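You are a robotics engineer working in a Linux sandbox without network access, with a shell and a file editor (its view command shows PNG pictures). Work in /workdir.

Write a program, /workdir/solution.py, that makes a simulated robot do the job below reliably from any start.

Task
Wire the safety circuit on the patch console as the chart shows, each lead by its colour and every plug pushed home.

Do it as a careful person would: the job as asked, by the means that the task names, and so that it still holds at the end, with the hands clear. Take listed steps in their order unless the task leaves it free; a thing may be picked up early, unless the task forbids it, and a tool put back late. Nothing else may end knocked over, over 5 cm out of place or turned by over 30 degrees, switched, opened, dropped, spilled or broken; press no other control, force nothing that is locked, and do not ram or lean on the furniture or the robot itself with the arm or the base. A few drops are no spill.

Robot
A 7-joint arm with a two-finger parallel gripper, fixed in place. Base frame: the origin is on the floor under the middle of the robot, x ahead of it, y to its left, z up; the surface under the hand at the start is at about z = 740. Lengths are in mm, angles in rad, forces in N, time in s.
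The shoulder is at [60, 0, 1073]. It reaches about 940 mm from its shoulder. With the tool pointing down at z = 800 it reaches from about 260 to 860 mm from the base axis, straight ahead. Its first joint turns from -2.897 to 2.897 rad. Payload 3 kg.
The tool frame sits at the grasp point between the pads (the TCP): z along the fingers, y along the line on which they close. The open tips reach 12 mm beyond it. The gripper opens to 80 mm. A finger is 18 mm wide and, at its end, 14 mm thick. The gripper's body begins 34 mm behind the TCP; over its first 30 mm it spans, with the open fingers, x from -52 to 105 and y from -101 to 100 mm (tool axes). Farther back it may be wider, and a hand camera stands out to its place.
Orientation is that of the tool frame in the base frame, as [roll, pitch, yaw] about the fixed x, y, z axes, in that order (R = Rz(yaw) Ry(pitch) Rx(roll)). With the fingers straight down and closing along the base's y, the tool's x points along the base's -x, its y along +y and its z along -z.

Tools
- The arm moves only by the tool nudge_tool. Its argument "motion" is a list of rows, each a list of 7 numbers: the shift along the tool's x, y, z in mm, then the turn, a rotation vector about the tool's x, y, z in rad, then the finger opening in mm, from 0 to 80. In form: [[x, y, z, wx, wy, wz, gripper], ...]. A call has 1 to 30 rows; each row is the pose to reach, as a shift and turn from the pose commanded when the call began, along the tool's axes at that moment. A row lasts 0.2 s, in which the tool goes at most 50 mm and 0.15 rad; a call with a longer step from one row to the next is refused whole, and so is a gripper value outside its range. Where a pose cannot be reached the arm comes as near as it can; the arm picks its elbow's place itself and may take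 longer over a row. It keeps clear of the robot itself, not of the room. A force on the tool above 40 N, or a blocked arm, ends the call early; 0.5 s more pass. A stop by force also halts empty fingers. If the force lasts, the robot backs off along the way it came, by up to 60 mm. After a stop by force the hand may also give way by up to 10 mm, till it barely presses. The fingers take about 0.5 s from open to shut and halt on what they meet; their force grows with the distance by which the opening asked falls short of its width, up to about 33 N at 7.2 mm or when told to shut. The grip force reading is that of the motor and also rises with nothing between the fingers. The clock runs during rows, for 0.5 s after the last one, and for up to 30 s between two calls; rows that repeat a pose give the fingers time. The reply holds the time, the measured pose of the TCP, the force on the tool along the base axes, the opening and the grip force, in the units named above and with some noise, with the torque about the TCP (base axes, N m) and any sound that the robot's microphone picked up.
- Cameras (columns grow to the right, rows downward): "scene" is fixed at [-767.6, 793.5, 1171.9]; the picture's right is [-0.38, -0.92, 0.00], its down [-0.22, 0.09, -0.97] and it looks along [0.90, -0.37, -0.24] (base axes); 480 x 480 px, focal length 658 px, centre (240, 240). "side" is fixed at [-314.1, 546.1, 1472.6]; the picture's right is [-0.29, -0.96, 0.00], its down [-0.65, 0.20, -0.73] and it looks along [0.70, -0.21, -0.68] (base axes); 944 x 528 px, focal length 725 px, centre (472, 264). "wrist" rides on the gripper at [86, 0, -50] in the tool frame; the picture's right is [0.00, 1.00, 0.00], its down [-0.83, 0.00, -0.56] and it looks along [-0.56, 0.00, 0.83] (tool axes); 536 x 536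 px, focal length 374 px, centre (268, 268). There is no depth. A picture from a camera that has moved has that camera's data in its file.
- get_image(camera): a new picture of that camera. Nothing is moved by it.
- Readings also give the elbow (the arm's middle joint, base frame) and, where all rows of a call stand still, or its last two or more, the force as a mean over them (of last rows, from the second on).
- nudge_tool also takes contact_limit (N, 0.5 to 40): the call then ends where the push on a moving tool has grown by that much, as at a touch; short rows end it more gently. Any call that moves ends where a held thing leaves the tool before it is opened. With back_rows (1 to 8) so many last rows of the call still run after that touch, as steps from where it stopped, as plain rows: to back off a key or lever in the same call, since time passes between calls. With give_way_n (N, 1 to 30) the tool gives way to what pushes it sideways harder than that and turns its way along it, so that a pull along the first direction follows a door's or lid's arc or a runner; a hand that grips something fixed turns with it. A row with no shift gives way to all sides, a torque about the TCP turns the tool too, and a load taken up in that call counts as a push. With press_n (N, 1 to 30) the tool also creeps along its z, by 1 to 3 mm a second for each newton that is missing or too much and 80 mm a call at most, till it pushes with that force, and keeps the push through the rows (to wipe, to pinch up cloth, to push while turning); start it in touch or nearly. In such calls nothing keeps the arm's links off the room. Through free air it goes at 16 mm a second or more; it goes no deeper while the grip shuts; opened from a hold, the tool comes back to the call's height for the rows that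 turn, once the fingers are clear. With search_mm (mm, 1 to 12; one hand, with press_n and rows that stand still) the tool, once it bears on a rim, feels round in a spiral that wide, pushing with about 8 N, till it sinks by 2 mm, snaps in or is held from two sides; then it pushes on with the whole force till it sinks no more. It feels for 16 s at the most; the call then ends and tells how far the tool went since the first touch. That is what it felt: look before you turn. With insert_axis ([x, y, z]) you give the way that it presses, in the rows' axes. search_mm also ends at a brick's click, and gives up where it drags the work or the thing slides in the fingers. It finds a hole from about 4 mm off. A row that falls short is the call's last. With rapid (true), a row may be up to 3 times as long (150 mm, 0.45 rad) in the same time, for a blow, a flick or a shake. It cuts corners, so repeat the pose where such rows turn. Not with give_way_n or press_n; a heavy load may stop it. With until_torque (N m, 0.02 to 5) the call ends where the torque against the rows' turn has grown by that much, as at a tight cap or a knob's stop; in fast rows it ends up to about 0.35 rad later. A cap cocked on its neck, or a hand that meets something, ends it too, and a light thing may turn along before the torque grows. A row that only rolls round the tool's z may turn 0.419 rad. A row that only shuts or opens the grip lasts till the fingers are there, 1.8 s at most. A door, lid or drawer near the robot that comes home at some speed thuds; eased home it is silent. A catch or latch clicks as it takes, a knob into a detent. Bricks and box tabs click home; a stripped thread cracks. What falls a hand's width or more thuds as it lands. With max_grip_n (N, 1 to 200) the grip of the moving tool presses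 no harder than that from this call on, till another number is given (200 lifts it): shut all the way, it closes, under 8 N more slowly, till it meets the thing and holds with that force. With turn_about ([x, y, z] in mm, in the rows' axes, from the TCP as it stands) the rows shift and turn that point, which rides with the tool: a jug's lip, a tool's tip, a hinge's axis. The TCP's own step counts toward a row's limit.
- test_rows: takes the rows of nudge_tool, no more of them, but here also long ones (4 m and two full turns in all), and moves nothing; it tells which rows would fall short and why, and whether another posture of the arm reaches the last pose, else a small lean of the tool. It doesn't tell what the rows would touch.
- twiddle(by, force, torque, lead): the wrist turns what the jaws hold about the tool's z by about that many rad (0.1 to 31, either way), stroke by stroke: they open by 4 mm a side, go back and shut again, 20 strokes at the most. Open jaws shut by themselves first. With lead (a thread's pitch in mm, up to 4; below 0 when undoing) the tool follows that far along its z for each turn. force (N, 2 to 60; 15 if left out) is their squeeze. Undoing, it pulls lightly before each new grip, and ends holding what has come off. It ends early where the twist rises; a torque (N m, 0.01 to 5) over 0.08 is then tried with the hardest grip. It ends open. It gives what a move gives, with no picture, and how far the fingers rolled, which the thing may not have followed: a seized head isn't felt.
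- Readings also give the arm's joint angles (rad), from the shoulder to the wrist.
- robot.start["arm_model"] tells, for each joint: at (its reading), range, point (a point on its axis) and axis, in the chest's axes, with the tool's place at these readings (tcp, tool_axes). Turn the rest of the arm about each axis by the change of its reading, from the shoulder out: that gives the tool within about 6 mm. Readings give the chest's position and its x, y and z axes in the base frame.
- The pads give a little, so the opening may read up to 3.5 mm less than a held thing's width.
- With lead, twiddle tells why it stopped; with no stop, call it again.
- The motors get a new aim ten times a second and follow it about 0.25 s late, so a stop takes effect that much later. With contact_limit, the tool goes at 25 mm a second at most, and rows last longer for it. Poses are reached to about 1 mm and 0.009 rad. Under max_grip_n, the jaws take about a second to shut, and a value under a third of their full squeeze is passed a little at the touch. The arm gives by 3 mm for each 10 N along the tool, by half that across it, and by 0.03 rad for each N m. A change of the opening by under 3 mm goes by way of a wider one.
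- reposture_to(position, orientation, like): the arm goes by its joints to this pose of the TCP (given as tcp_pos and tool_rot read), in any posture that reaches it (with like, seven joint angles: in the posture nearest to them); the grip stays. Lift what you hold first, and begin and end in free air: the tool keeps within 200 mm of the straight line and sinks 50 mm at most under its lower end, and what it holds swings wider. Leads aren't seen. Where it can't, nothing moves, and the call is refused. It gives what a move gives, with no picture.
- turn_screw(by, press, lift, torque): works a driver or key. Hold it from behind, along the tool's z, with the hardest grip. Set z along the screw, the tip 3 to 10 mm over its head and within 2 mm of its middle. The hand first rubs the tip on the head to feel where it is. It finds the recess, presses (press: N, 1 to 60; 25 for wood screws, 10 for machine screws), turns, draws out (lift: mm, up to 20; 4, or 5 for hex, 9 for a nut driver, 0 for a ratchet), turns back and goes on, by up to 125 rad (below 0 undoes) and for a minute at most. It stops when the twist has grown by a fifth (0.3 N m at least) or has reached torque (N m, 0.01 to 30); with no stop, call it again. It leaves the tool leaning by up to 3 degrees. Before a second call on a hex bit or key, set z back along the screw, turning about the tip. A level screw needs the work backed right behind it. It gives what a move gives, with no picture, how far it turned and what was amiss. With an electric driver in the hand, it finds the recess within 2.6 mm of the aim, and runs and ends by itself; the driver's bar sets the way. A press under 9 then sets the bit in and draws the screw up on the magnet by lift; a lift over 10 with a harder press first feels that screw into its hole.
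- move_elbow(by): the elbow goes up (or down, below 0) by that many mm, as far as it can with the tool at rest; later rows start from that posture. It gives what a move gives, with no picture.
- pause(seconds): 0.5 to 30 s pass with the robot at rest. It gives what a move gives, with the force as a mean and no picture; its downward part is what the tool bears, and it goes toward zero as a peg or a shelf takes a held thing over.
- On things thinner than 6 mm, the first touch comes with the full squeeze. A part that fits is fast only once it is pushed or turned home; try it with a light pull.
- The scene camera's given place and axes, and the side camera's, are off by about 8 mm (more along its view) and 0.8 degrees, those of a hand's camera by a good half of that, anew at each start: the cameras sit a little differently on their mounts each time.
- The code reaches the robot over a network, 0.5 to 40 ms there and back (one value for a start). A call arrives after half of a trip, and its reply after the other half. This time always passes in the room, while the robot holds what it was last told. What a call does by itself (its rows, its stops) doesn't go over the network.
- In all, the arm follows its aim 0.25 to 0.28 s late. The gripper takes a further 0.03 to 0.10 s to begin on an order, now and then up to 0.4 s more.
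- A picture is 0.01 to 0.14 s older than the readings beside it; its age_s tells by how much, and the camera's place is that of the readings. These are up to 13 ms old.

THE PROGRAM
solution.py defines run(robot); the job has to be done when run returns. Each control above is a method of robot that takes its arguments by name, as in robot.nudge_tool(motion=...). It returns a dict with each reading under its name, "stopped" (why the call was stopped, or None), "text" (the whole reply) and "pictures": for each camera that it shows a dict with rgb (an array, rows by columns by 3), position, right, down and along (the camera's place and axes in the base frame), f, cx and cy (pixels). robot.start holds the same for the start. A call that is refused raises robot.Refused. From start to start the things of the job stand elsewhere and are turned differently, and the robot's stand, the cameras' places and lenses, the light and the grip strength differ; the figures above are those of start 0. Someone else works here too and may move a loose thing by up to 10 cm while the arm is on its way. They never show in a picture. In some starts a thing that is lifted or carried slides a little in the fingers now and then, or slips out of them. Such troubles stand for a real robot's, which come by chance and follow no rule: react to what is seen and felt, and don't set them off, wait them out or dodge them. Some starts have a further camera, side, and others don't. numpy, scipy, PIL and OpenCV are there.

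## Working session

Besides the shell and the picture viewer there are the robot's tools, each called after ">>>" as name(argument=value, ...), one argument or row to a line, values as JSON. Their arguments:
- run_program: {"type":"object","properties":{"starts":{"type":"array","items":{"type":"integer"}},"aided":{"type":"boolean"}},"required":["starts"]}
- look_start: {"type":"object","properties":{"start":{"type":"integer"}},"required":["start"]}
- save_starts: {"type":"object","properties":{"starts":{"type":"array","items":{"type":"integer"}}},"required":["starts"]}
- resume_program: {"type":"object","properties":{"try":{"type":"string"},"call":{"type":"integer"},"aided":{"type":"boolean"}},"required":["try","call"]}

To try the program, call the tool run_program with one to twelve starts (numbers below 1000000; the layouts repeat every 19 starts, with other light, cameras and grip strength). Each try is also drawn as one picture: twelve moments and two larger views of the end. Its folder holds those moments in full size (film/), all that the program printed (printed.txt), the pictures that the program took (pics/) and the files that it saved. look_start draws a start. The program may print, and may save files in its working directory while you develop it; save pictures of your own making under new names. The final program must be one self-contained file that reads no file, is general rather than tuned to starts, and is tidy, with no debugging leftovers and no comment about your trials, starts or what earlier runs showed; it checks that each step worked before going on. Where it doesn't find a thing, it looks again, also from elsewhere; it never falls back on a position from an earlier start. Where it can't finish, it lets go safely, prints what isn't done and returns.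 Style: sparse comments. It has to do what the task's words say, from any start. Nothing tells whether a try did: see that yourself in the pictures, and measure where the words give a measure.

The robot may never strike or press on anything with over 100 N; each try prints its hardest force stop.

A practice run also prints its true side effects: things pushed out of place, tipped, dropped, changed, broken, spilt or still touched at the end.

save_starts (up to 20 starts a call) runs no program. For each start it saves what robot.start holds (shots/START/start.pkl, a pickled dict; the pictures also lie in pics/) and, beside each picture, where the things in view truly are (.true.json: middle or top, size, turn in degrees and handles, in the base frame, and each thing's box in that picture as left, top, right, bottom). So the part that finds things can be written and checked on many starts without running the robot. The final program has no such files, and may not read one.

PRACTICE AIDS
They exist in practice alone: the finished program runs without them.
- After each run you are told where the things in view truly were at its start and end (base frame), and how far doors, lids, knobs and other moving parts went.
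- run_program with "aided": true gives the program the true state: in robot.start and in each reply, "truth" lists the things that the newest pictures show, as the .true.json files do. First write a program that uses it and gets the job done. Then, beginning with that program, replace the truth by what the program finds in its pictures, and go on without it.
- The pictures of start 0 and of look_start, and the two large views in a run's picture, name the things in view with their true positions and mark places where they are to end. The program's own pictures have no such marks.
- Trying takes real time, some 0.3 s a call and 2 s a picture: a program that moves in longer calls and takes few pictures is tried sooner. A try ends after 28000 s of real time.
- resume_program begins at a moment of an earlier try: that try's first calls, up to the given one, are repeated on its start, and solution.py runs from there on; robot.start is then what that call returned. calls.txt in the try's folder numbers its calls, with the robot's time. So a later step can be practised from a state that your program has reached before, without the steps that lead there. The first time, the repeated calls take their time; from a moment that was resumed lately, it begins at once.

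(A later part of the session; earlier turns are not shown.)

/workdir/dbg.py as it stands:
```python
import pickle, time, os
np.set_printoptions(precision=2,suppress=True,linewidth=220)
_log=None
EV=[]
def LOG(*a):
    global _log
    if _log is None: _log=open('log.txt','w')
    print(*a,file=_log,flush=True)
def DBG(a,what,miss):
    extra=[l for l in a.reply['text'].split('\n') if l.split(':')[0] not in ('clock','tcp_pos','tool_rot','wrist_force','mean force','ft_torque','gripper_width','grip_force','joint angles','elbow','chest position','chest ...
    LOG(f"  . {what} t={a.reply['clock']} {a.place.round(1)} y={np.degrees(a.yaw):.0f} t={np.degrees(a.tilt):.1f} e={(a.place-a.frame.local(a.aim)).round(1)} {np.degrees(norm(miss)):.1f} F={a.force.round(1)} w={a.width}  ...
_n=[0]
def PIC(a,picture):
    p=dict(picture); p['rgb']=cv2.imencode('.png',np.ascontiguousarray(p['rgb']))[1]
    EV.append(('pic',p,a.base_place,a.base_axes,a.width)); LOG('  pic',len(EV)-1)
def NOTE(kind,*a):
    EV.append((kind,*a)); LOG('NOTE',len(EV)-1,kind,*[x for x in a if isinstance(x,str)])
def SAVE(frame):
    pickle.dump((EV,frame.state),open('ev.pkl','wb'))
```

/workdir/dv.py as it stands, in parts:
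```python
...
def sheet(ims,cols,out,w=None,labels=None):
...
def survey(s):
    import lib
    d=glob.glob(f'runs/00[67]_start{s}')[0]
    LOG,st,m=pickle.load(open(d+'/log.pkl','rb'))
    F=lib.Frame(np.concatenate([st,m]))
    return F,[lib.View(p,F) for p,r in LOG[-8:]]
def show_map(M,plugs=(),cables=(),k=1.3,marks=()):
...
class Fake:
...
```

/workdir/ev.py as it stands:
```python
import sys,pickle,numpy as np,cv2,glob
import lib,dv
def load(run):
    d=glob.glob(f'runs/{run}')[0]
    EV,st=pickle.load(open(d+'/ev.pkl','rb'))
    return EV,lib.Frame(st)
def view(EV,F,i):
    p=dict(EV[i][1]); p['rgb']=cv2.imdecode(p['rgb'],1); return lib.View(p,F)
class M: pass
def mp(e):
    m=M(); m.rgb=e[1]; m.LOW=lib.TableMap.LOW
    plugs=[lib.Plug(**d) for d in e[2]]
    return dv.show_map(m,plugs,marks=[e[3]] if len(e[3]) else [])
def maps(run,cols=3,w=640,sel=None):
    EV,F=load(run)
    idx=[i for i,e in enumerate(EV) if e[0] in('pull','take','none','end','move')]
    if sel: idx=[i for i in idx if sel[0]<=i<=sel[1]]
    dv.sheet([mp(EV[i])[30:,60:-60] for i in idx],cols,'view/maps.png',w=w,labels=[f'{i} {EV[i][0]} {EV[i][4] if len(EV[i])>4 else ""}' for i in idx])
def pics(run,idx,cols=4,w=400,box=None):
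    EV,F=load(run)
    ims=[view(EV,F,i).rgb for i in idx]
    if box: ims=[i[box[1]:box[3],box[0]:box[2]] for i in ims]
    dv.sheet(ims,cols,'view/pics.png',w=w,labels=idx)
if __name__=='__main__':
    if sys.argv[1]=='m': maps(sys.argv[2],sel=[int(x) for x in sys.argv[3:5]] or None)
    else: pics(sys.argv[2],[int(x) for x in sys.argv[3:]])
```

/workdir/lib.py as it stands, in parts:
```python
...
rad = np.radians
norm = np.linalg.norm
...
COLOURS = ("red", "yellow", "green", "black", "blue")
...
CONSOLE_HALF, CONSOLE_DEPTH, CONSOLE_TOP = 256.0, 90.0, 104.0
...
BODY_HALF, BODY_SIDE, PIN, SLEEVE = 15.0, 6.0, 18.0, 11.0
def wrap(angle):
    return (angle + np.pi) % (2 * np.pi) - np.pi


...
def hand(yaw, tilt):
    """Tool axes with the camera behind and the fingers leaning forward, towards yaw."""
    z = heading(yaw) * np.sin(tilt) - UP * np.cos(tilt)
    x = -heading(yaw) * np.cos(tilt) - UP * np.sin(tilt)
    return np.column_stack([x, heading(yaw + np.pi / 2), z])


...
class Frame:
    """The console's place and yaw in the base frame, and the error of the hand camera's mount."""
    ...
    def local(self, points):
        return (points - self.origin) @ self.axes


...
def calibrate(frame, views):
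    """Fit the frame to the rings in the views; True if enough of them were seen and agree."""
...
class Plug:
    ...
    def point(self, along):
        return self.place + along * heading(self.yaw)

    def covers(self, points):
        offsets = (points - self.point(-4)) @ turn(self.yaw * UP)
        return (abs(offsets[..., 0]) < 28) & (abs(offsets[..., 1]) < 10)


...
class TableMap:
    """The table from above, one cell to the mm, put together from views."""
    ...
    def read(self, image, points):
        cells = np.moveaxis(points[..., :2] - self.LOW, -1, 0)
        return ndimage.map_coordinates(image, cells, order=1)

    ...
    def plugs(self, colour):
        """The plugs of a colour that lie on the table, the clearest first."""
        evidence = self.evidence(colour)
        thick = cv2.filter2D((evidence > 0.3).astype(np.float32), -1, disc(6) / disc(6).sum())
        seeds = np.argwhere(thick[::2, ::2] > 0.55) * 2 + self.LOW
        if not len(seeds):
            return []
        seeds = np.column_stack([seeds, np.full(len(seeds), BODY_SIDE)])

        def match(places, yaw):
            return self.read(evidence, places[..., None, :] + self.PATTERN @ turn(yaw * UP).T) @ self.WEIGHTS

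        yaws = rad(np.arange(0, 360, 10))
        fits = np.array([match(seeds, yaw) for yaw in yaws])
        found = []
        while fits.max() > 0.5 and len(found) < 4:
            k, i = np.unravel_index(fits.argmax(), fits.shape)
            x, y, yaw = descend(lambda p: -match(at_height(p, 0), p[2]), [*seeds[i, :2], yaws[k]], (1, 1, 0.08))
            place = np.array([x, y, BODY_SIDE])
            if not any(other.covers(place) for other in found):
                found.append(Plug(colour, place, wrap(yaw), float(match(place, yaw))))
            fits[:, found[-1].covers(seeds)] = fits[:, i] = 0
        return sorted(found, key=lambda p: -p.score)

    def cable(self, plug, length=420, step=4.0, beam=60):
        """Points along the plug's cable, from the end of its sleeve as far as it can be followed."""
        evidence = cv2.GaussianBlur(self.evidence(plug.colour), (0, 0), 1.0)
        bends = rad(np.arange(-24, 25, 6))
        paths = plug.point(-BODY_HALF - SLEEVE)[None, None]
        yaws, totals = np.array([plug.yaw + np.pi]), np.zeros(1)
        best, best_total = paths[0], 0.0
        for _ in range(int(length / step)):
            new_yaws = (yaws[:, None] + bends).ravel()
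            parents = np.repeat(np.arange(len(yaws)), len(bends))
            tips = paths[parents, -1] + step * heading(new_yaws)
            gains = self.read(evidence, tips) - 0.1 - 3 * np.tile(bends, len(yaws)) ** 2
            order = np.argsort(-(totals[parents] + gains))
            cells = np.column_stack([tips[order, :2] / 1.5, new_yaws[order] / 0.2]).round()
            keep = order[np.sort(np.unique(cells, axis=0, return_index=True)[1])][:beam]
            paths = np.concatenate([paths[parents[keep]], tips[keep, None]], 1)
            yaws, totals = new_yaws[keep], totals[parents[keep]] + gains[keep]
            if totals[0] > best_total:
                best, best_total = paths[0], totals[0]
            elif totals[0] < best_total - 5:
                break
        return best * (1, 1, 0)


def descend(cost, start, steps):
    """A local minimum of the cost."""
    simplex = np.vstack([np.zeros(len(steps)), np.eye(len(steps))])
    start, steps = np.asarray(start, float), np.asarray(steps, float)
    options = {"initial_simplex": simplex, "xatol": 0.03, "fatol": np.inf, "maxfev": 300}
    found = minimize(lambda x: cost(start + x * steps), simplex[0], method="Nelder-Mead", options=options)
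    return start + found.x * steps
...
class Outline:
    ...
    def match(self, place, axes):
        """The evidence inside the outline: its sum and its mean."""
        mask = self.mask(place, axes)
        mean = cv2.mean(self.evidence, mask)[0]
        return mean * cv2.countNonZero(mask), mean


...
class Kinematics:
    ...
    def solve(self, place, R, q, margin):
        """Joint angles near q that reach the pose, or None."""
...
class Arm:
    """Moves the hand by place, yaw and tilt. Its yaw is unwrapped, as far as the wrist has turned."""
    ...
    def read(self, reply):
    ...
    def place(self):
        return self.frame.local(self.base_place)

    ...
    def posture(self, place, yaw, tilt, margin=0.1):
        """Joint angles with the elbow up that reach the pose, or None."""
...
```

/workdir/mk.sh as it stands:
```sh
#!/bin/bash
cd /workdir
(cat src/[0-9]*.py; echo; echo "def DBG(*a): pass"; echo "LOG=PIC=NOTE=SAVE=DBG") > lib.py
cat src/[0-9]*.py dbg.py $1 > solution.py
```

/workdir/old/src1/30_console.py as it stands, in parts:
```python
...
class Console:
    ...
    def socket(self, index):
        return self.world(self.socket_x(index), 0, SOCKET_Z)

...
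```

View /workdir/view/maps.png

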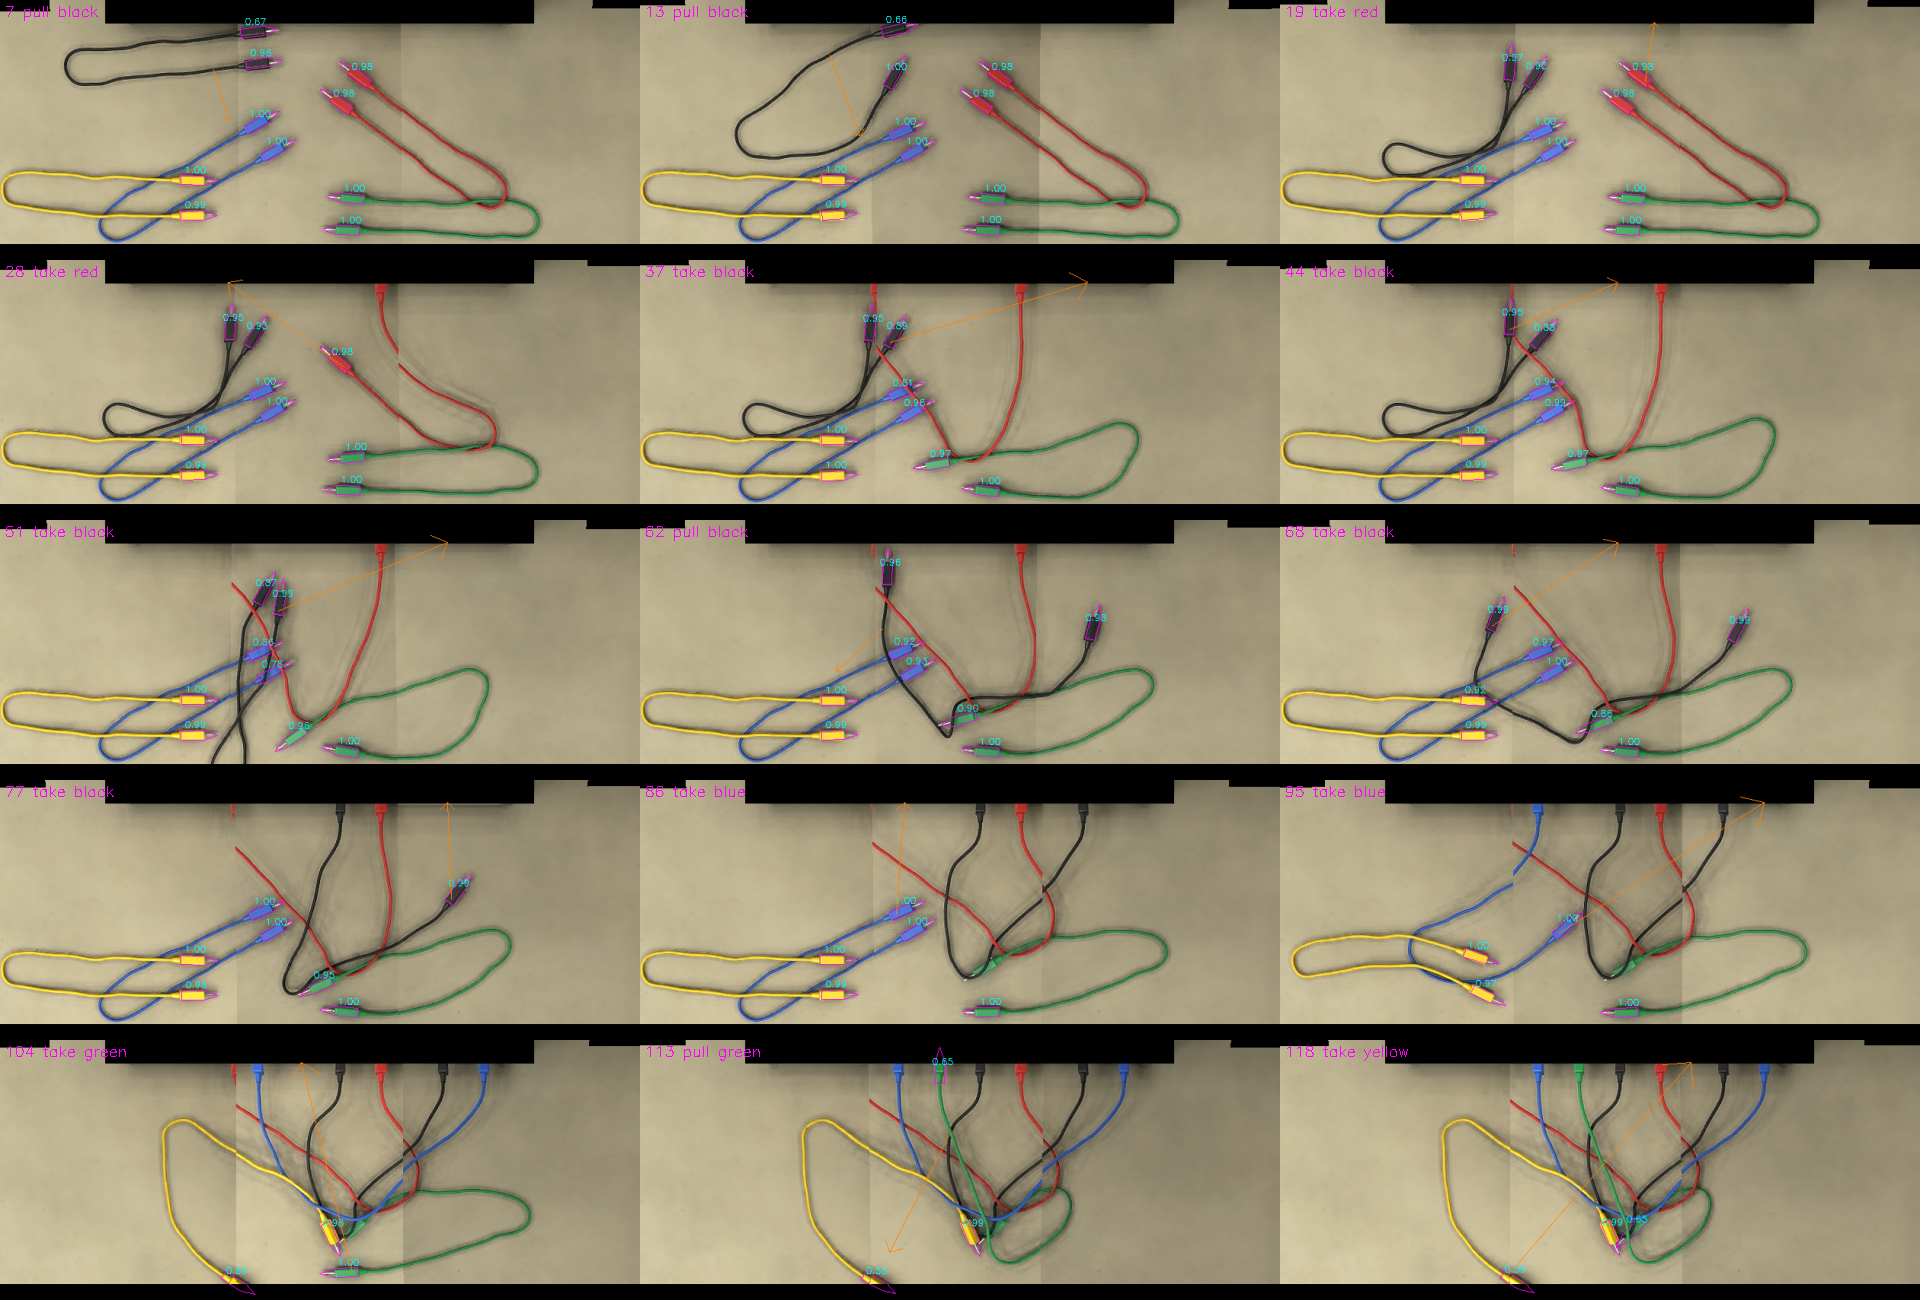

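```bash
cd /workdir && python ev.py m 008_start13; grep -v '^  \. go' runs/008_start13/log.txt | grep -v '^  pic' | grep -v '^loose' | cut -c1-90 ; grep -n 'passed its limit' runs/008_start13/log.txt | cut -c1-250
```

```text
NOTE 8 pull black (Grip(place=array([-70.39, 135.51,  14.68]), yaw=np.float64(-0.647664089
NOTE 14 pull red (Grip(place=array([ -56.  , -154.  ,   14.68]), yaw=np.float64(0.47123889
NOTE 20 pull black (Grip(place=array([-46.7 , 113.09,  14.68]), yaw=np.float64(-0.30782306
NOTE 26 pull red (Grip(place=array([ -57.6 , -132.4 ,   14.68]), yaw=np.float64(0.39873106
NOTE 32 take black Grip(place=array([-77.41, 114.88,  16.  ]), yaw=np.float64(-0.494933261
NOTE 34 refined [-2.55  0.99  0.  ] -0.7 0.78
NOTE 37 pushed [ 0.56  0.55 -1.1 ] heard: snap
NOTE 41 take black Grip(place=array([-86.02,  64.26,  16.  ]), yaw=np.float64(0.0120572970
NOTE 43 refined [-1.4  -1.02  0.  ] 1.1 0.85
NOTE 46 pushed [-0.28  0.79 -0.6 ] heard: snap
NOTE 50 take yellow Grip(place=array([-114.,   -6.,   16.]), yaw=np.float64(-1.57079632679
NOTE 52 refined [-0.15  1.74  0.  ] 0.6 0.97
NOTE 55 pushed [-0.26  0.89  0.  ] heard: snap
NOTE 59 take blue Grip(place=array([-126.77,   99.39,   16.  ]), yaw=np.float64(-1.5122164
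NOTE 61 refined [-0.28  1.18  0.  ] 0.8 0.90
NOTE 64 search
NOTE 65 pushed [-4.49  0.43 -2.4 ] 
NOTE 66 trouble the plug didn't snap home
NOTE 70 take blue Grip(place=array([-126.3 ,   71.44,   16.  ]), yaw=np.float64(-0.7403230
NOTE 72 refined [-1.54  0.13  0.  ] -0.5 0.91
NOTE 75 pushed [ 2.51  1.07 -0.6 ] heard: snap
NOTE 79 take yellow Grip(place=array([-155.68,   -6.99,   16.  ]), yaw=np.float64(-1.55316
NOTE 81 refined [-0.66  0.65  0.  ] 0.3 0.97
NOTE 84 search
NOTE 85 pushed [-2.66  0.73 -1.2 ] 
NOTE 86 trouble the plug didn't snap home
NOTE 90 take yellow Grip(place=array([-131.08, -113.41,   16.  ]), yaw=np.float64(-0.65623
NOTE 92 refined [-0.44 -3.28  0.  ] -6.5 0.94
NOTE 95 pushed [-3.86  0.81  0.6 ] 
NOTE 96 trouble the plug didn't snap home
  . reposture t=355.8 [-109.4    1.2  290.5] y=0 t=-19.9 e=[2.  0.9 0.4] 0.0 F=[ 0.6  0.4 
NOTE 100 take green Grip(place=array([-222.37,   -4.05,   16.  ]), yaw=np.float64(1.217428
NOTE 102 refined [0.67 0.79 0.  ] -0.1 0.87
NOTE 105 pushed [-0.69  0.49  0.4 ] heard: snap
NOTE 109 take red Grip(place=array([-91.56, -54.31,  16.  ]), yaw=np.float64(0.24782592450
NOTE 111 refined [-10.05  -2.29   0.  ] 15.2 0.72
NOTE 112 trouble the plug has moved
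67:  . go t=72.5 [-47.  111.6  15. ] y=-18 t=25.1 e=[-0.1 -0.4  0. ] 0.1 F=[-1.2 -0.8  2.4] w=2.2 q=[ 1.13  0.88 -0.15  1.72 -0.6   0.2   1.14] ['stopped in row 1: the force on the tool passed its limit at 40 N (the readings are from after the stop);
```

View /workdir/view/maps.png

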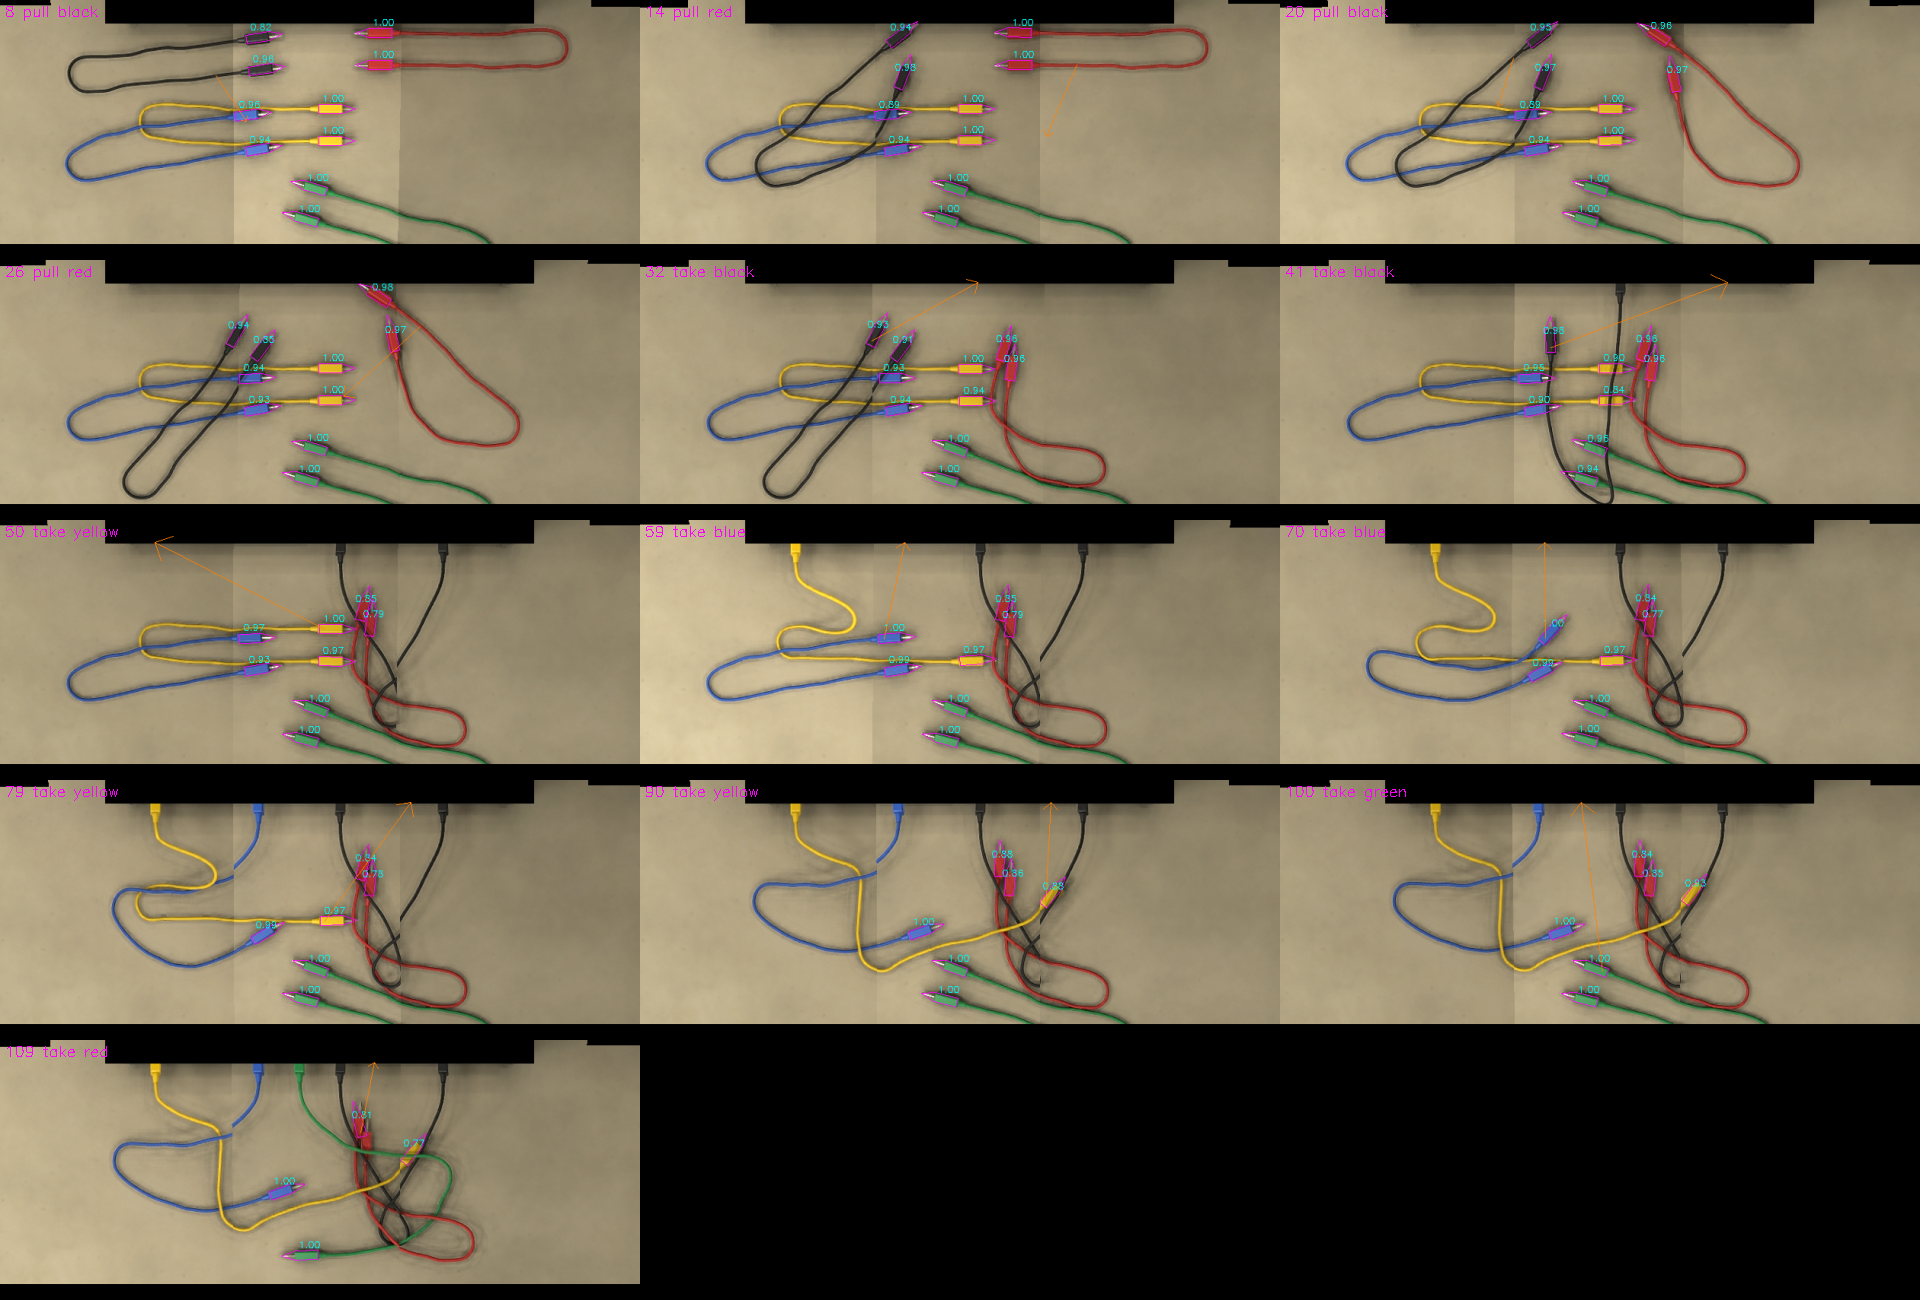

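```bash
cd /workdir && L=runs/008_start13/log.txt; for n in 61 81 92; do grep -A17 "NOTE $n " $L | grep -v 'pic' | sed -e 's/q=\[[^]]*\]//' | cut -c1-230; echo; done; sed -n 62,68p $L | cut -c1-200; python - <<'EOF'
import ev,dv
EV,F=ev.load('008_start13')
idx=[36,45,54,63,74,83,94,104]
ims=[ev.view(EV,F,i).rgb[250:480,168:368] for i in idx]
EV,F=ev.load('008_start7')
i2=[23,32,55,72,81,90,99,108]
ims+=[ev.view(EV,F,i).rgb[250:480,168:368] for i in i2]
dv.sheet(ims,8,'view/pics.png',w=240,labels=idx+i2)
EOF
```

```text
NOTE 61 refined [-0.28  1.18  0.  ] 0.8 0.90
  . go t=204.7 [-127.7  101.8   61. ] y=-87 t=24.8 e=[-0.5  1.3 -1. ] 0.2 F=[-0.1  0.2  0. ] w=19.0  
  . go t=205.7 [-127.5  100.3   30.4] y=-87 t=24.8 e=[-0.4 -0.3 -0.6] 0.2 F=[-0.8  0.1  0.5] w=19.0  
  . go t=207.4 [-127.3  100.2   16.8] y=-87 t=24.8 e=[-0.1 -0.4  0.8] 0.1 F=[-0.2 -0.1  0.5] w=19.0  
  . go t=208.7 [-127.4  100.3   16.7] y=-87 t=24.8 e=[-0.1  0.1 -0.1] 0.1 F=[ 0.2 -0.   0.1] w=10.8  
  . go t=210.1 [-127.7  100.    77.5] y=-87 t=24.8 e=[-0.3 -0.3 -0.5] 0.1 F=[-0.1 -0.1  0.1] w=10.8  
  . go t=213.0 [-97.6  72.7  79.3] y=0 t=14.3 e=[1.4 0.7 1.3] 0.4 F=[ 0.5 -0.4 -0.2] w=10.8  
  . go t=214.2 [-67.2  72.2  65. ] y=-0 t=24.9 e=[1.8 0.2 0.3] 0.3 F=[-0.6  0.6  0.4] w=10.7  
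  . go t=215.2 [-48.9  73.1  52.2] y=-0 t=25.2 e=[-0.9  1.1 -0.5] 0.2 F=[-0.8  0.1  0.3] w=10.7  
  . go t=216.1 [-48.1  71.9  52.3] y=-0 t=25.2 e=[-0.1 -0.1 -0.4] 0.3 F=[ 0.6  0.2 -0.6] w=10.7  
  . go t=218.1 [-40.7  71.4  52.4] y=-0 t=25.2 e=[-5.6 -0.5  0.1] 0.1 F=[-1.4  0.4 -0.2] w=10.7  ["stopped in row 7: the force on the tool changed by as much as was asked; the commanded pose now lies on the row's line, as far alon
NOTE 64 search
  . go t=225.1 [-30.3  72.5  49.8] y=0 t=23.5 e=[10.4  1.1 -2.6] 1.8 F=[-7.4  0.5  0.2] w=10.7  ['the tool went since the first touch: [6.4, 8.0, -3.0]', 'stopped in row 4: it sank and bears again, or is held from two sides; the c
  . go t=226.7 [-28.5  72.4  50.3] y=0 t=23.2 e=[-12.5  -0.1   0.5] 0.3 F=[ 0.1 -0.4 -1. ] w=10.7  ["stopped in row 5: the force on the tool changed by as much as was asked; the commanded pose now lies on the row's line, as far al
NOTE 65 pushed [-4.49  0.43 -2.4 ] 
  . go t=227.8 [-58.8  71.9  49.1] y=0 t=23.9 e=[-0.3 -0.6 -1.2] 0.7 F=[ 0.4 -0.7  0. ] w=10.7  

NOTE 81 refined [-0.66  0.65  0.  ] 0.3 0.97
  . go t=282.8 [-157.3   -5.2   62.1] y=-89 t=24.8 e=[-0.9  1.1  0.1] 0.4 F=[-0.1  0.2 -0.2] w=24.5  
  . go t=283.8 [-157.5   -6.1   31.6] y=-89 t=25.2 e=[-1.1  0.2  0.6] 0.5 F=[ 0.6  0.1 -0.2] w=24.5  
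  . go t=285.7 [-155.5   -7.3   15.6] y=-89 t=25.2 e=[ 0.9 -0.9 -0.4] 0.3 F=[-1.1 -0.4 -1.1] w=24.5  
  . go t=286.9 [-155.5   -7.3   15.7] y=-89 t=25.2 e=[0.  0.  0.1] 0.2 F=[-0.  -0.   0.2] w=11.0  
  . go t=288.2 [-157.1   -5.5   78.6] y=-89 t=25.3 e=[-1.6  1.8  0.6] 0.3 F=[-0.4 -0.6 -0.5] w=10.9  
  . go t=291.9 [ -98.3 -119.9   76.8] y=0 t=14.3 e=[ 0.7  0.1 -1.2] 0.4 F=[ 1.2  0.5 -0.3] w=10.9  
  . go t=293.8 [ -67.4 -120.2   64.5] y=0 t=25.2 e=[ 1.6 -0.2  0.8] 0.2 F=[-0.8 -0.1 -0.6] w=10.9  
  . go t=294.8 [ -48.4 -118.7   50.6] y=0 t=25.1 e=[-0.4  1.3 -1.1] 0.1 F=[ 0.5 -0.1  0.1] w=10.9  
  . go t=295.8 [ -48.6 -120.5   52.3] y=0 t=25.2 e=[-0.6 -0.5  0.6] 0.2 F=[-0.2 -0.1  0.2] w=10.9  
  . go t=296.7 [ -47.  -119.6   51.3] y=0 t=25.1 e=[ 1.   0.4 -0.4] 0.1 F=[-0.  -1.  -0.6] w=10.9  
  . go t=297.7 [ -48.5 -120.5   52.2] y=0 t=25.1 e=[-0.5 -0.5  0.5] 0.1 F=[-0.4  0.   0. ] w=10.9  
  . go t=299.8 [ -39.6 -121.    51.3] y=0 t=25.1 e=[-4.1 -0.6 -0.9] 0.1 F=[-1.9 -0.9  0.3] w=10.9  ["stopped in row 8: the force on the tool changed by as much as was asked; the commanded pose now lies on the row's line, as far al
NOTE 84 search
  . go t=304.2 [ -29.4 -119.2   50.7] y=0 t=23.2 e=[10.2  1.8 -0.6] 1.9 F=[-6.3  0.5  0.8] w=10.9  ['the tool went since the first touch: [5.6, 8.6, -0.9]', 'stopped in row 4: it sank and bears again, or is held from two sides; th
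  . go t=305.9 [ -26.7 -119.3   50.5] y=0 t=23.3 e=[-10.7  -0.1  -0.2] 0.2 F=[0.2 0.1 1. ] w=10.9  ["stopped in row 5: the force on the tool changed by as much as was asked; the commanded pose now lies on the row's line, as far al

NOTE 92 refined [-0.44 -3.28  0.  ] -6.5 0.94
  . go t=325.0 [-131.  -115.5   63.7] y=-38 t=24.7 e=[-0.1  0.4  1.7] 0.4 F=[ 0.2 -0.5  0.5] w=23.9  
  . go t=325.9 [-130.8 -115.3   31. ] y=-37 t=25.3 e=[ 0.   0.6 -0. ] 0.5 F=[-0.5 -0.4  0.4] w=23.9  
  . go t=327.7 [-130.  -116.7   18.4] y=-37 t=25.5 e=[ 0.9 -0.8  2.4] 0.3 F=[ 2.5 -0.6  3.5] w=23.9  
  . go t=329.0 [-131.  -117.5   18.2] y=-37 t=25.6 e=[-1.1 -0.8 -0.2] 0.2 F=[ 0.6 -1.4  3.7] w=11.1  
  . go t=330.2 [-132.7 -117.5   75.2] y=-37 t=25.5 e=[-1.6  0.1 -2.8] 0.2 F=[ 0.5 -0.6 -0.9] w=11.1  
  . go t=332.8 [ -98.6 -119.4   75.6] y=-0 t=13.9 e=[ 0.4  0.6 -2.4] 0.4 F=[0.3 0.6 0.4] w=11.0  
  . go t=333.9 [ -69.7 -118.4   65.3] y=0 t=25.0 e=[-0.7  1.6 -0.9] 0.3 F=[ 0.6 -1.2 -0.5] w=11.0  
  . go t=335.7 [ -47.6 -121.7   53.8] y=0 t=24.9 e=[ 0.4 -1.7 -0.4] 0.2 F=[ 0.3  0.8 -0.9] w=11.0  
  . go t=336.6 [ -47.7 -119.6   55.2] y=0 t=24.9 e=[0.3 0.4 1. ] 0.2 F=[-0.3 -0.8  0.1] w=11.0  
  . go t=337.6 [ -48.6 -120.2   54. ] y=0 t=24.9 e=[-0.6 -0.2 -0.2] 0.2 F=[ 0.6 -0.7  0.2] w=11.0  
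  . go t=339.8 [ -35.4 -119.5   55.4] y=0 t=25.2 e=[0.2 0.7 1.4] 0.3 F=[-2.7 -0.1  3.3] w=11.0  
  . go t=342.0 [ -27.9 -119.2   54.8] y=0 t=25.3 e=[-11.9   0.4  -0.6] 0.2 F=[-0.6 -0.1  0.3] w=11.0  ["stopped in row 8: the force on the tool changed by as much as was asked; the commanded pose now lies on the row's line, as far
NOTE 95 pushed [-3.86  0.81  0.6 ] 
  . go t=343.3 [ -57.3 -119.7   53.8] y=0 t=25.0 e=[ 0.5 -0.5 -1. ] 0.3 F=[ 0.5 -0.8 -0.4] w=11.0  
NOTE 96 trouble the plug didn't snap home

  . go t=65.4 [-46.4 111.5 127.6] y=-17 t=5.0 e=[ 0.3 -1.5 -2.4] 0.4 F=[ 0.4 -0.1 -0.1] w=79.8 q=[ 0.83  0.71  0.22  1.6  -0.26  0.78  0.69] 
  . go t=67.3 [-46.  111.5  62.9] y=-18 t=25.2 e=[ 0.7 -1.6  0.9] 0.3 F=[0.1 0.1 0.1] w=27.9 q=[ 1.1   0.77 -0.12  1.77 -0.59  0.27  1.1 ] 
  . go t=69.0 [-45.9 114.   30.5] y=-17 t=24.8 e=[0.8 0.9 0.8] 0.4 F=[ 0.2  0.4 -0.7] w=27.9 q=[ 1.11  0.85 -0.13  1.73 -0.59  0.24  1.11] 
  . go t=70.0 [-46.7 113.   29.6] y=-18 t=25.2 e=[-0.  -0.1 -0.1] 0.3 F=[-0.7  0.1 -0.6] w=27.9 q=[ 1.12  0.85 -0.14  1.74 -0.59  0.22  1.13] 
  . go t=71.7 [-46.9 112.   15. ] y=-18 t=25.1 e=[-0.2 -1.1  0.3] 0.1 F=[-1.3  0.4  0.8] w=27.9 q=[ 1.13  0.88 -0.15  1.72 -0.6   0.21  1.14] 
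  . go t=72.5 [-47.  111.6  15. ] y=-18 t=25.1 e=[-0.1 -0.4  0. ] 0.1 F=[-1.2 -0.8  2.4] w=2.2 q=[ 1.13  0.88 -0.15  1.72 -0.6   0.2   1.14] ['stopped in row 1: the force on the tool passed its limit 
  pic 21
```

View /workdir/view/pics.png

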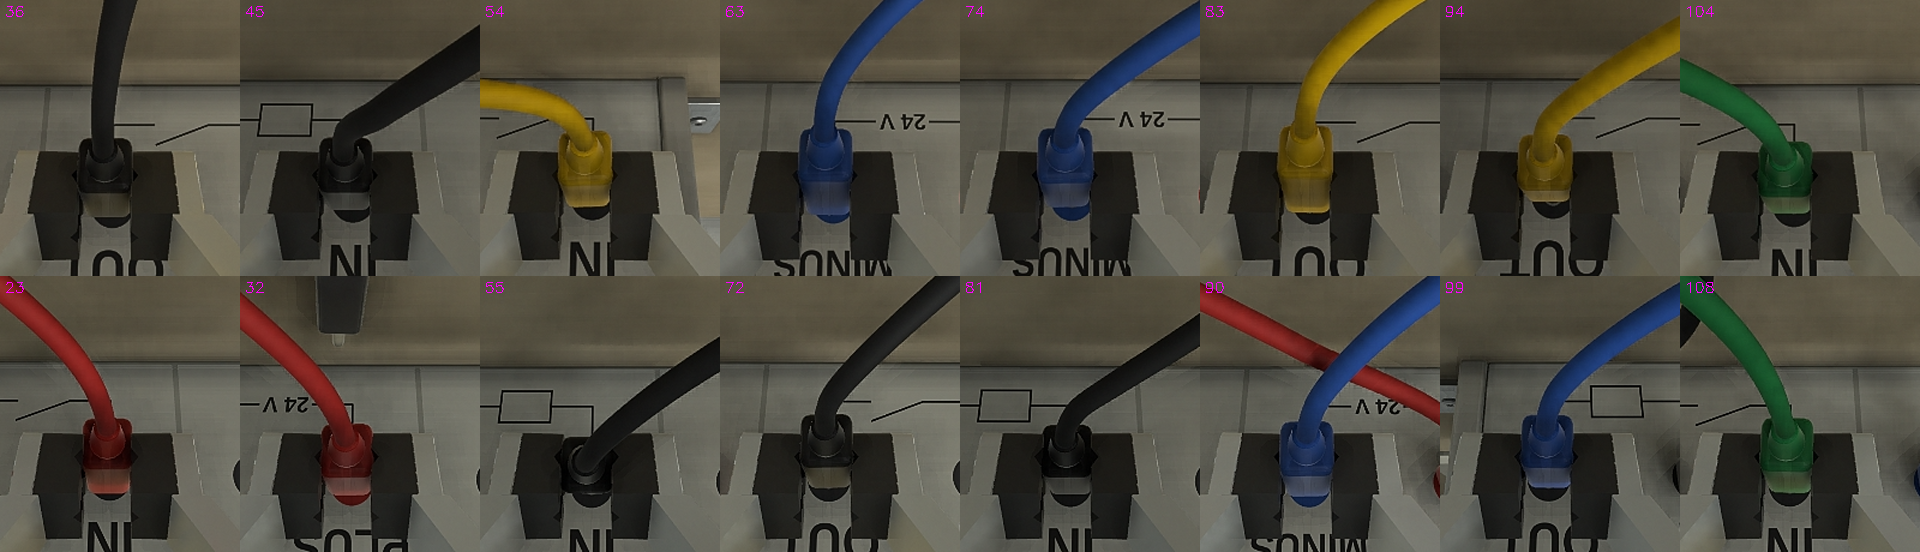

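```bash
cd /workdir && cat v8.py; cat > r1.py <<'EOF'
import lib,dv,numpy as np
from lib import *
np.set_printoptions(precision=2,suppress=True,linewidth=200)
for s in range(19):
    F,V=dv.survey(s)
    print(s,'base in console frame',F.local(np.array([0,0,740.]))[:2].round(),round(np.degrees(F.yaw)))
arm=Arm(dv.Fake(0),Frame())
print(arm.kinematics.low,arm.kinematics.high)
# reach table: radius vs yaw relative to radial
for tilt,z in ((25,16),(25,62),(5,130),(8,13),(-10,14),(-10,130)):
    print('tilt',tilt,'z',z)
    for r in (220,260,300,340,380,420,500,700,760,820):
        print(r,''.join('#' if arm.posture(np.array([r,0,z]),rad(y),rad(tilt)) is not None else '.' for y in range(-180,181,15)))
EOF
./mk.sh; python r1.py
```

```text
from dv import *
from lib import *
import time
np.set_printoptions(precision=1,suppress=True,linewidth=200)
ims=[]
for s in range(19):
    F,V=survey(s); calibrate(F,V[:7]); arm=Arm(Fake(s),F)
    M=TableMap(V[4:7]); P=[p for c in COLOURS for p in M.plugs(c)]
    out=[];marks=[]; t=time.time()
    for p in P:
        g=plan_grip(arm,M,p,[])
        if g: out.append(f'{p.colour[:3]}:{g.cost:.0f}/{np.degrees(wrap(g.yaw-p.yaw)):.0f}')
        else:
            r=plan_pull(arm,M,p,[]); out.append(f'{p.colour[:3]}:'+('PULL' if r else 'NONE'))
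            if r: marks.append((r[0].place,r[1].place))
    print(s,len(P),*out,f'{time.time()-t:.1f}s')
    ims.append(show_map(M,P,marks=marks))
k=(0,1,2,7,10,12,13,16)
sheet([ims[i] for i in k],2,'view/a.png',labels=k)
print(arm.kinematics.low,arm.kinematics.high)
0 base in console frame [-583.   -5.] 45
1 base in console frame [-732.   -6.] 45
2 base in console frame [-732.  -55.] 45
3 base in console frame [-582. -106.] 0
4 base in console frame [-683. -106.] 45
5 base in console frame [-732.   -4.] 45
6 base in console frame [-683.  -55.] 45
7 base in console frame [-780.   44.] 45
8 base in console frame [-783.   -6.] 45
9 base in console frame [-681.   44.] 45
10 base in console frame [-732.   -3.] 45
11 base in console frame [-581. -105.] 0
12 base in console frame [-582.   -4.] 45
13 base in console frame [-781.   -5.] 45
14 base in console frame [-583.   -5.] 45
15 base in console frame [-632. -104.] 45
16 base in console frame [-781.   -4.] 45
17 base in console frame [-731.  -54.] 45
18 base in console frame [-581. -103.] 0
[-2.86 -1.73 -2.86  0.1  -2.86 -0.58 -3.65] [2.86 1.73 2.86 3.04 2.86 3.12 2.08]
tilt 25 z 16
220 .....###.................
260 ####..##.........#...####
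300 #######.........#########
340 #######..........########
380 #########.......#########
420 ##########.....##########
500 ###########...###########
700 ###.#####################
760 ###.#####################
820 .....###############.....
tilt 25 z 62
220 .........................
260 .........................
300 ###...................###
340 ###.............#########
380 ###.##..........#########
420 ##########.....##########
500 #########################
700 ###.#####################
760 ###.#####################
820 .....###############.....
tilt 5 z 130
220 .........................
260 .........................
300 .........................
340 .........................
380 ##########.....##########
420 ###.#####################
500 ###.#####################
700 #########################
760 #########################
820 ###.#####################
tilt 8 z 13
220 ######................###
260 ######.........##########
300 #######..........########
340 ##########.....##########
380 #########################
420 #########################
500 #########################
700 #########################
760 #########################
820 ###.#####################
tilt -10 z 14
220 ....#################....
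260 ...#######....########...
300 ...#################.....
340 ....#################....
380 #########################
420 #########################
500 #########################
700 #########################
760 #########################
820 #########################
tilt -10 z 130
220 .........................
260 .........................
300 .........................
340 ..........#####..........
380 ....#################....
420 #########################
500 ##.######################
700 #########################
760 #########################
820 #########################
```

```bash
cd /workdir && cat > r2.py <<'EOF'
import lib,dv,numpy as np
from lib import *
np.set_printoptions(precision=2,suppress=True,linewidth=200)
arm=Arm(dv.Fake(0),Frame())
K=arm.kinematics
print(K.points, K.axes, K.tcp,K.zero)
lo,hi=K.low.copy(),K.high.copy()
K.low=lo-2;K.high=hi+2
for tilt,z in ((0,60),(25,16),(25,62),(5,130),(-10,130),(-20,130),(8,13)):
  for r in (260,300,340,380):
    q=K.solve(np.array([r,0,740+z]),hand(0,rad(tilt)),np.array([0,0.5,0,2.3,0,0.6,0]),0)
    print(tilt,z,r,q)
EOF
python r2.py
```

```text
[[  59.9    0.1 1073. ]
 [  59.9    0.1 1073. ]
 [  47.8  -22.6 1387.9]
 [  84.2   51.1 1394.7]
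 [ 245.7  377.8 1248.1]
 [ 245.7  377.8 1248.1]
 [ 284.7  456.6 1141.1]] [[ 0.    0.    1.  ]
 [-0.88  0.47  0.  ]
 [-0.04 -0.07  1.  ]
 [-0.9   0.44 -0.  ]
 [ 0.37  0.74 -0.56]
 [-0.9   0.44 -0.  ]
 [ 0.    0.   -1.  ]] [ 284.7  456.6 1041.1] [ 1.08 -0.08  0.03  2.25  0.    0.98  1.11]
0 60 260 [-0.   -0.09 -0.    3.29 -0.   -0.06 -0.  ]
0 60 300 [-0.   -0.03  0.    3.18  0.   -0.01 -0.  ]
0 60 340 [-0.    0.03  0.    3.07  0.    0.05 -0.  ]
0 60 380 [-0.    0.09  0.    2.95  0.    0.1  -0.  ]
25 16 260 [-0.    0.95 -0.    3.17 -0.   -1.41 -0.  ]
25 16 300 [-0.    0.78 -0.    3.13 -0.   -1.21 -0.  ]
25 16 340 [-0.    0.67 -0.    3.07 -0.   -1.03 -0.  ]
25 16 380 [-0.    0.6  -0.    3.   -0.   -0.89 -0.  ]
25 62 260 [-0.    0.65 -0.    3.31 -0.   -1.25 -0.  ]
25 62 300 [-0.    0.47 -0.    3.26 -0.   -1.02 -0.  ]
25 62 340 [-0.    0.37 -0.    3.18 -0.   -0.85 -0.  ]
25 62 380 [-0.    0.34  0.    3.09 -0.   -0.72 -0.  ]
5 130 260 [-0.   -0.89 -0.    3.42 -0.    0.52 -0.  ]
5 130 300 [-0.   -0.56 -0.    3.28 -0.    0.34 -0.  ]
5 130 340 [-0.   -0.38 -0.    3.15  0.    0.28 -0.  ]
5 130 380 [-0.   -0.25 -0.    3.03  0.    0.27 -0.  ]
-10 130 260 [-0.   -0.62 -0.    3.23 -0.    0.71 -0.  ]
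-10 130 300 [-0.   -0.43 -0.    3.11 -0.    0.64 -0.  ]
-10 130 340 [-0.   -0.29 -0.    2.98 -0.    0.62 -0.  ]
-10 130 380 [-0.   -0.17 -0.    2.86 -0.    0.63 -0.  ]
-20 130 260 [-0.   -0.46 -0.    3.11 -0.    0.85 -0.  ]
-20 130 300 [-0.   -0.32 -0.    2.99 -0.    0.82 -0.  ]
-20 130 340 [-0.   -0.2  -0.    2.86 -0.    0.82 -0.  ]
-20 130 380 [-0.   -0.09 -0.    2.74 -0.    0.84 -0.  ]
8 13 260 [-0.    0.48 -0.    3.22 -0.   -0.7  -0.  ]
8 13 300 [-0.    0.41 -0.    3.14 -0.   -0.55 -0.  ]
8 13 340 [-0.    0.37  0.    3.05 -0.   -0.42 -0.  ]
8 13 380 [-0.    0.37  0.    2.95 -0.   -0.32 -0.  ]
```

```bash
cd /workdir && cp -r src old/src_008 && python - <<'EOF'
import re
p='src/30_table.py'; s=open(p).read()
s=s.replace('''            if not any(other.covers(place) for other in found):
                found.append(Plug(colour, place, wrap(yaw), float(match(place, yaw))))
            fits[:, found[-1].covers(seeds)] = fits[:, i] = 0
        return sorted(found, key=lambda p: -p.score)
''','''            if not any(other.covers(place) for other in found):
                found.append(Plug(colour, place, wrap(yaw), float(match(place, yaw))))
            fits[:, found[-1].covers(seeds)] = fits[:, i] = 0
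        # A plug whose pin seems to be inside the console is one in a socket.
        lying = [p for p in found if p.point(BODY_HALF + PIN)[0] < 9 or abs(p.place[1]) > CONSOLE_HALF]
        return sorted(lying, key=lambda p: -p.score)
''')
s=s.replace('length=420','length=500').replace('len(found) < 4','len(found) < 5')
s=s.replace('''        return best * (1, 1, 0)
''','''        return best * (1, 1, 0)

    def lying_on(self, plug, cable):
        """The colours of the cables that pass over this plug or its cable."""
        line = np.array([plug.point(BODY_HALF - 2), *cable])
        points = np.concatenate([np.linspace(a, b, int(norm(b - a)) + 1) for a, b in zip(line, line[1:])])
        hidden = self.read(self.scores[plug.colour], points) < 0.3
        return {c for c in COLOURS if (hidden & (self.read(self.scores[c], points) > 0.7)).sum() >= 3}
''')
open(p,'w').write(s)
EOF
cat > v11.py <<'EOF'
from dv import *
from lib import *
ims=[]
for s in range(19):
    F,V=survey(s); calibrate(F,V[:7])
    M=TableMap(V[4:7]); P=[p for c in COLOURS for p in M.plugs(c)]
    out={}
    C=[M.cable(p) for p in P]
    for p,c in zip(P,C): out.setdefault(p.colour,[]).append((len(c)*4,M.lying_on(p,c)))
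    print(s,len(P),{k:v for k,v in out.items() if any(x[1] for x in v)})
    ims.append(show_map(M,P)[30:,60:-60])
sheet(ims[:10],3,'view/a.png',w=640,labels=list(range(10)))
sheet(ims[10:],3,'view/b.png',w=640,labels=list(range(10,19)))
EOF
./mk.sh; python v11.py
```

```text
0 10 {}
1 9 {'black': [(408, {'blue'})]}
2 10 {'black': [(504, {'blue'}), (504, {'blue'})]}
3 10 {}
4 10 {'yellow': [(504, {'blue'}), (504, {'blue'})], 'blue': [(504, {'yellow'}), (504, {'yellow'})]}
5 10 {}
6 10 {'black': [(504, {'blue'}), (504, {'blue'})]}
7 10 {'red': [(504, {'green'}), (504, {'green'})], 'green': [(504, {'red'}), (504, set())], 'blue': [(504, {'yellow'}), (504, {'yellow'})]}
8 10 {'red': [(504, {'green'}), (504, {'green'})], 'green': [(504, {'red'}), (504, {'red'})], 'black': [(504, {'blue'}), (504, {'blue'})]}
9 10 {'yellow': [(504, {'blue'}), (504, {'blue'})], 'black': [(504, {'yellow', 'blue'}), (504, {'yellow', 'blue'})], 'blue': [(504, {'yellow', 'black'}), (504, {'yellow', 'black'})]}
10 10 {'blue': [(504, {'black'}), (504, {'black'})]}
11 10 {}
12 10 {'green': [(504, {'red'}), (504, {'red'})]}
13 10 {'yellow': [(504, set()), (504, {'blue'})]}
14 10 {'green': [(504, {'red'}), (504, set())]}
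15 10 {'yellow': [(68, set()), (196, {'blue'})], 'blue': [(188, {'yellow'}), (232, set())]}
16 10 {'blue': [(216, {'yellow'}), (160, {'yellow'})]}
17 10 {'yellow': [(504, {'blue'}), (504, {'blue'})], 'blue': [(504, {'yellow'}), (504, {'yellow'})]}
18 10 {'yellow': [(504, {'blue'}), (504, {'blue'})], 'black': [(260, {'blue'}), (8, set())], 'blue': [(504, {'black'}), (504, {'black'})]}
```

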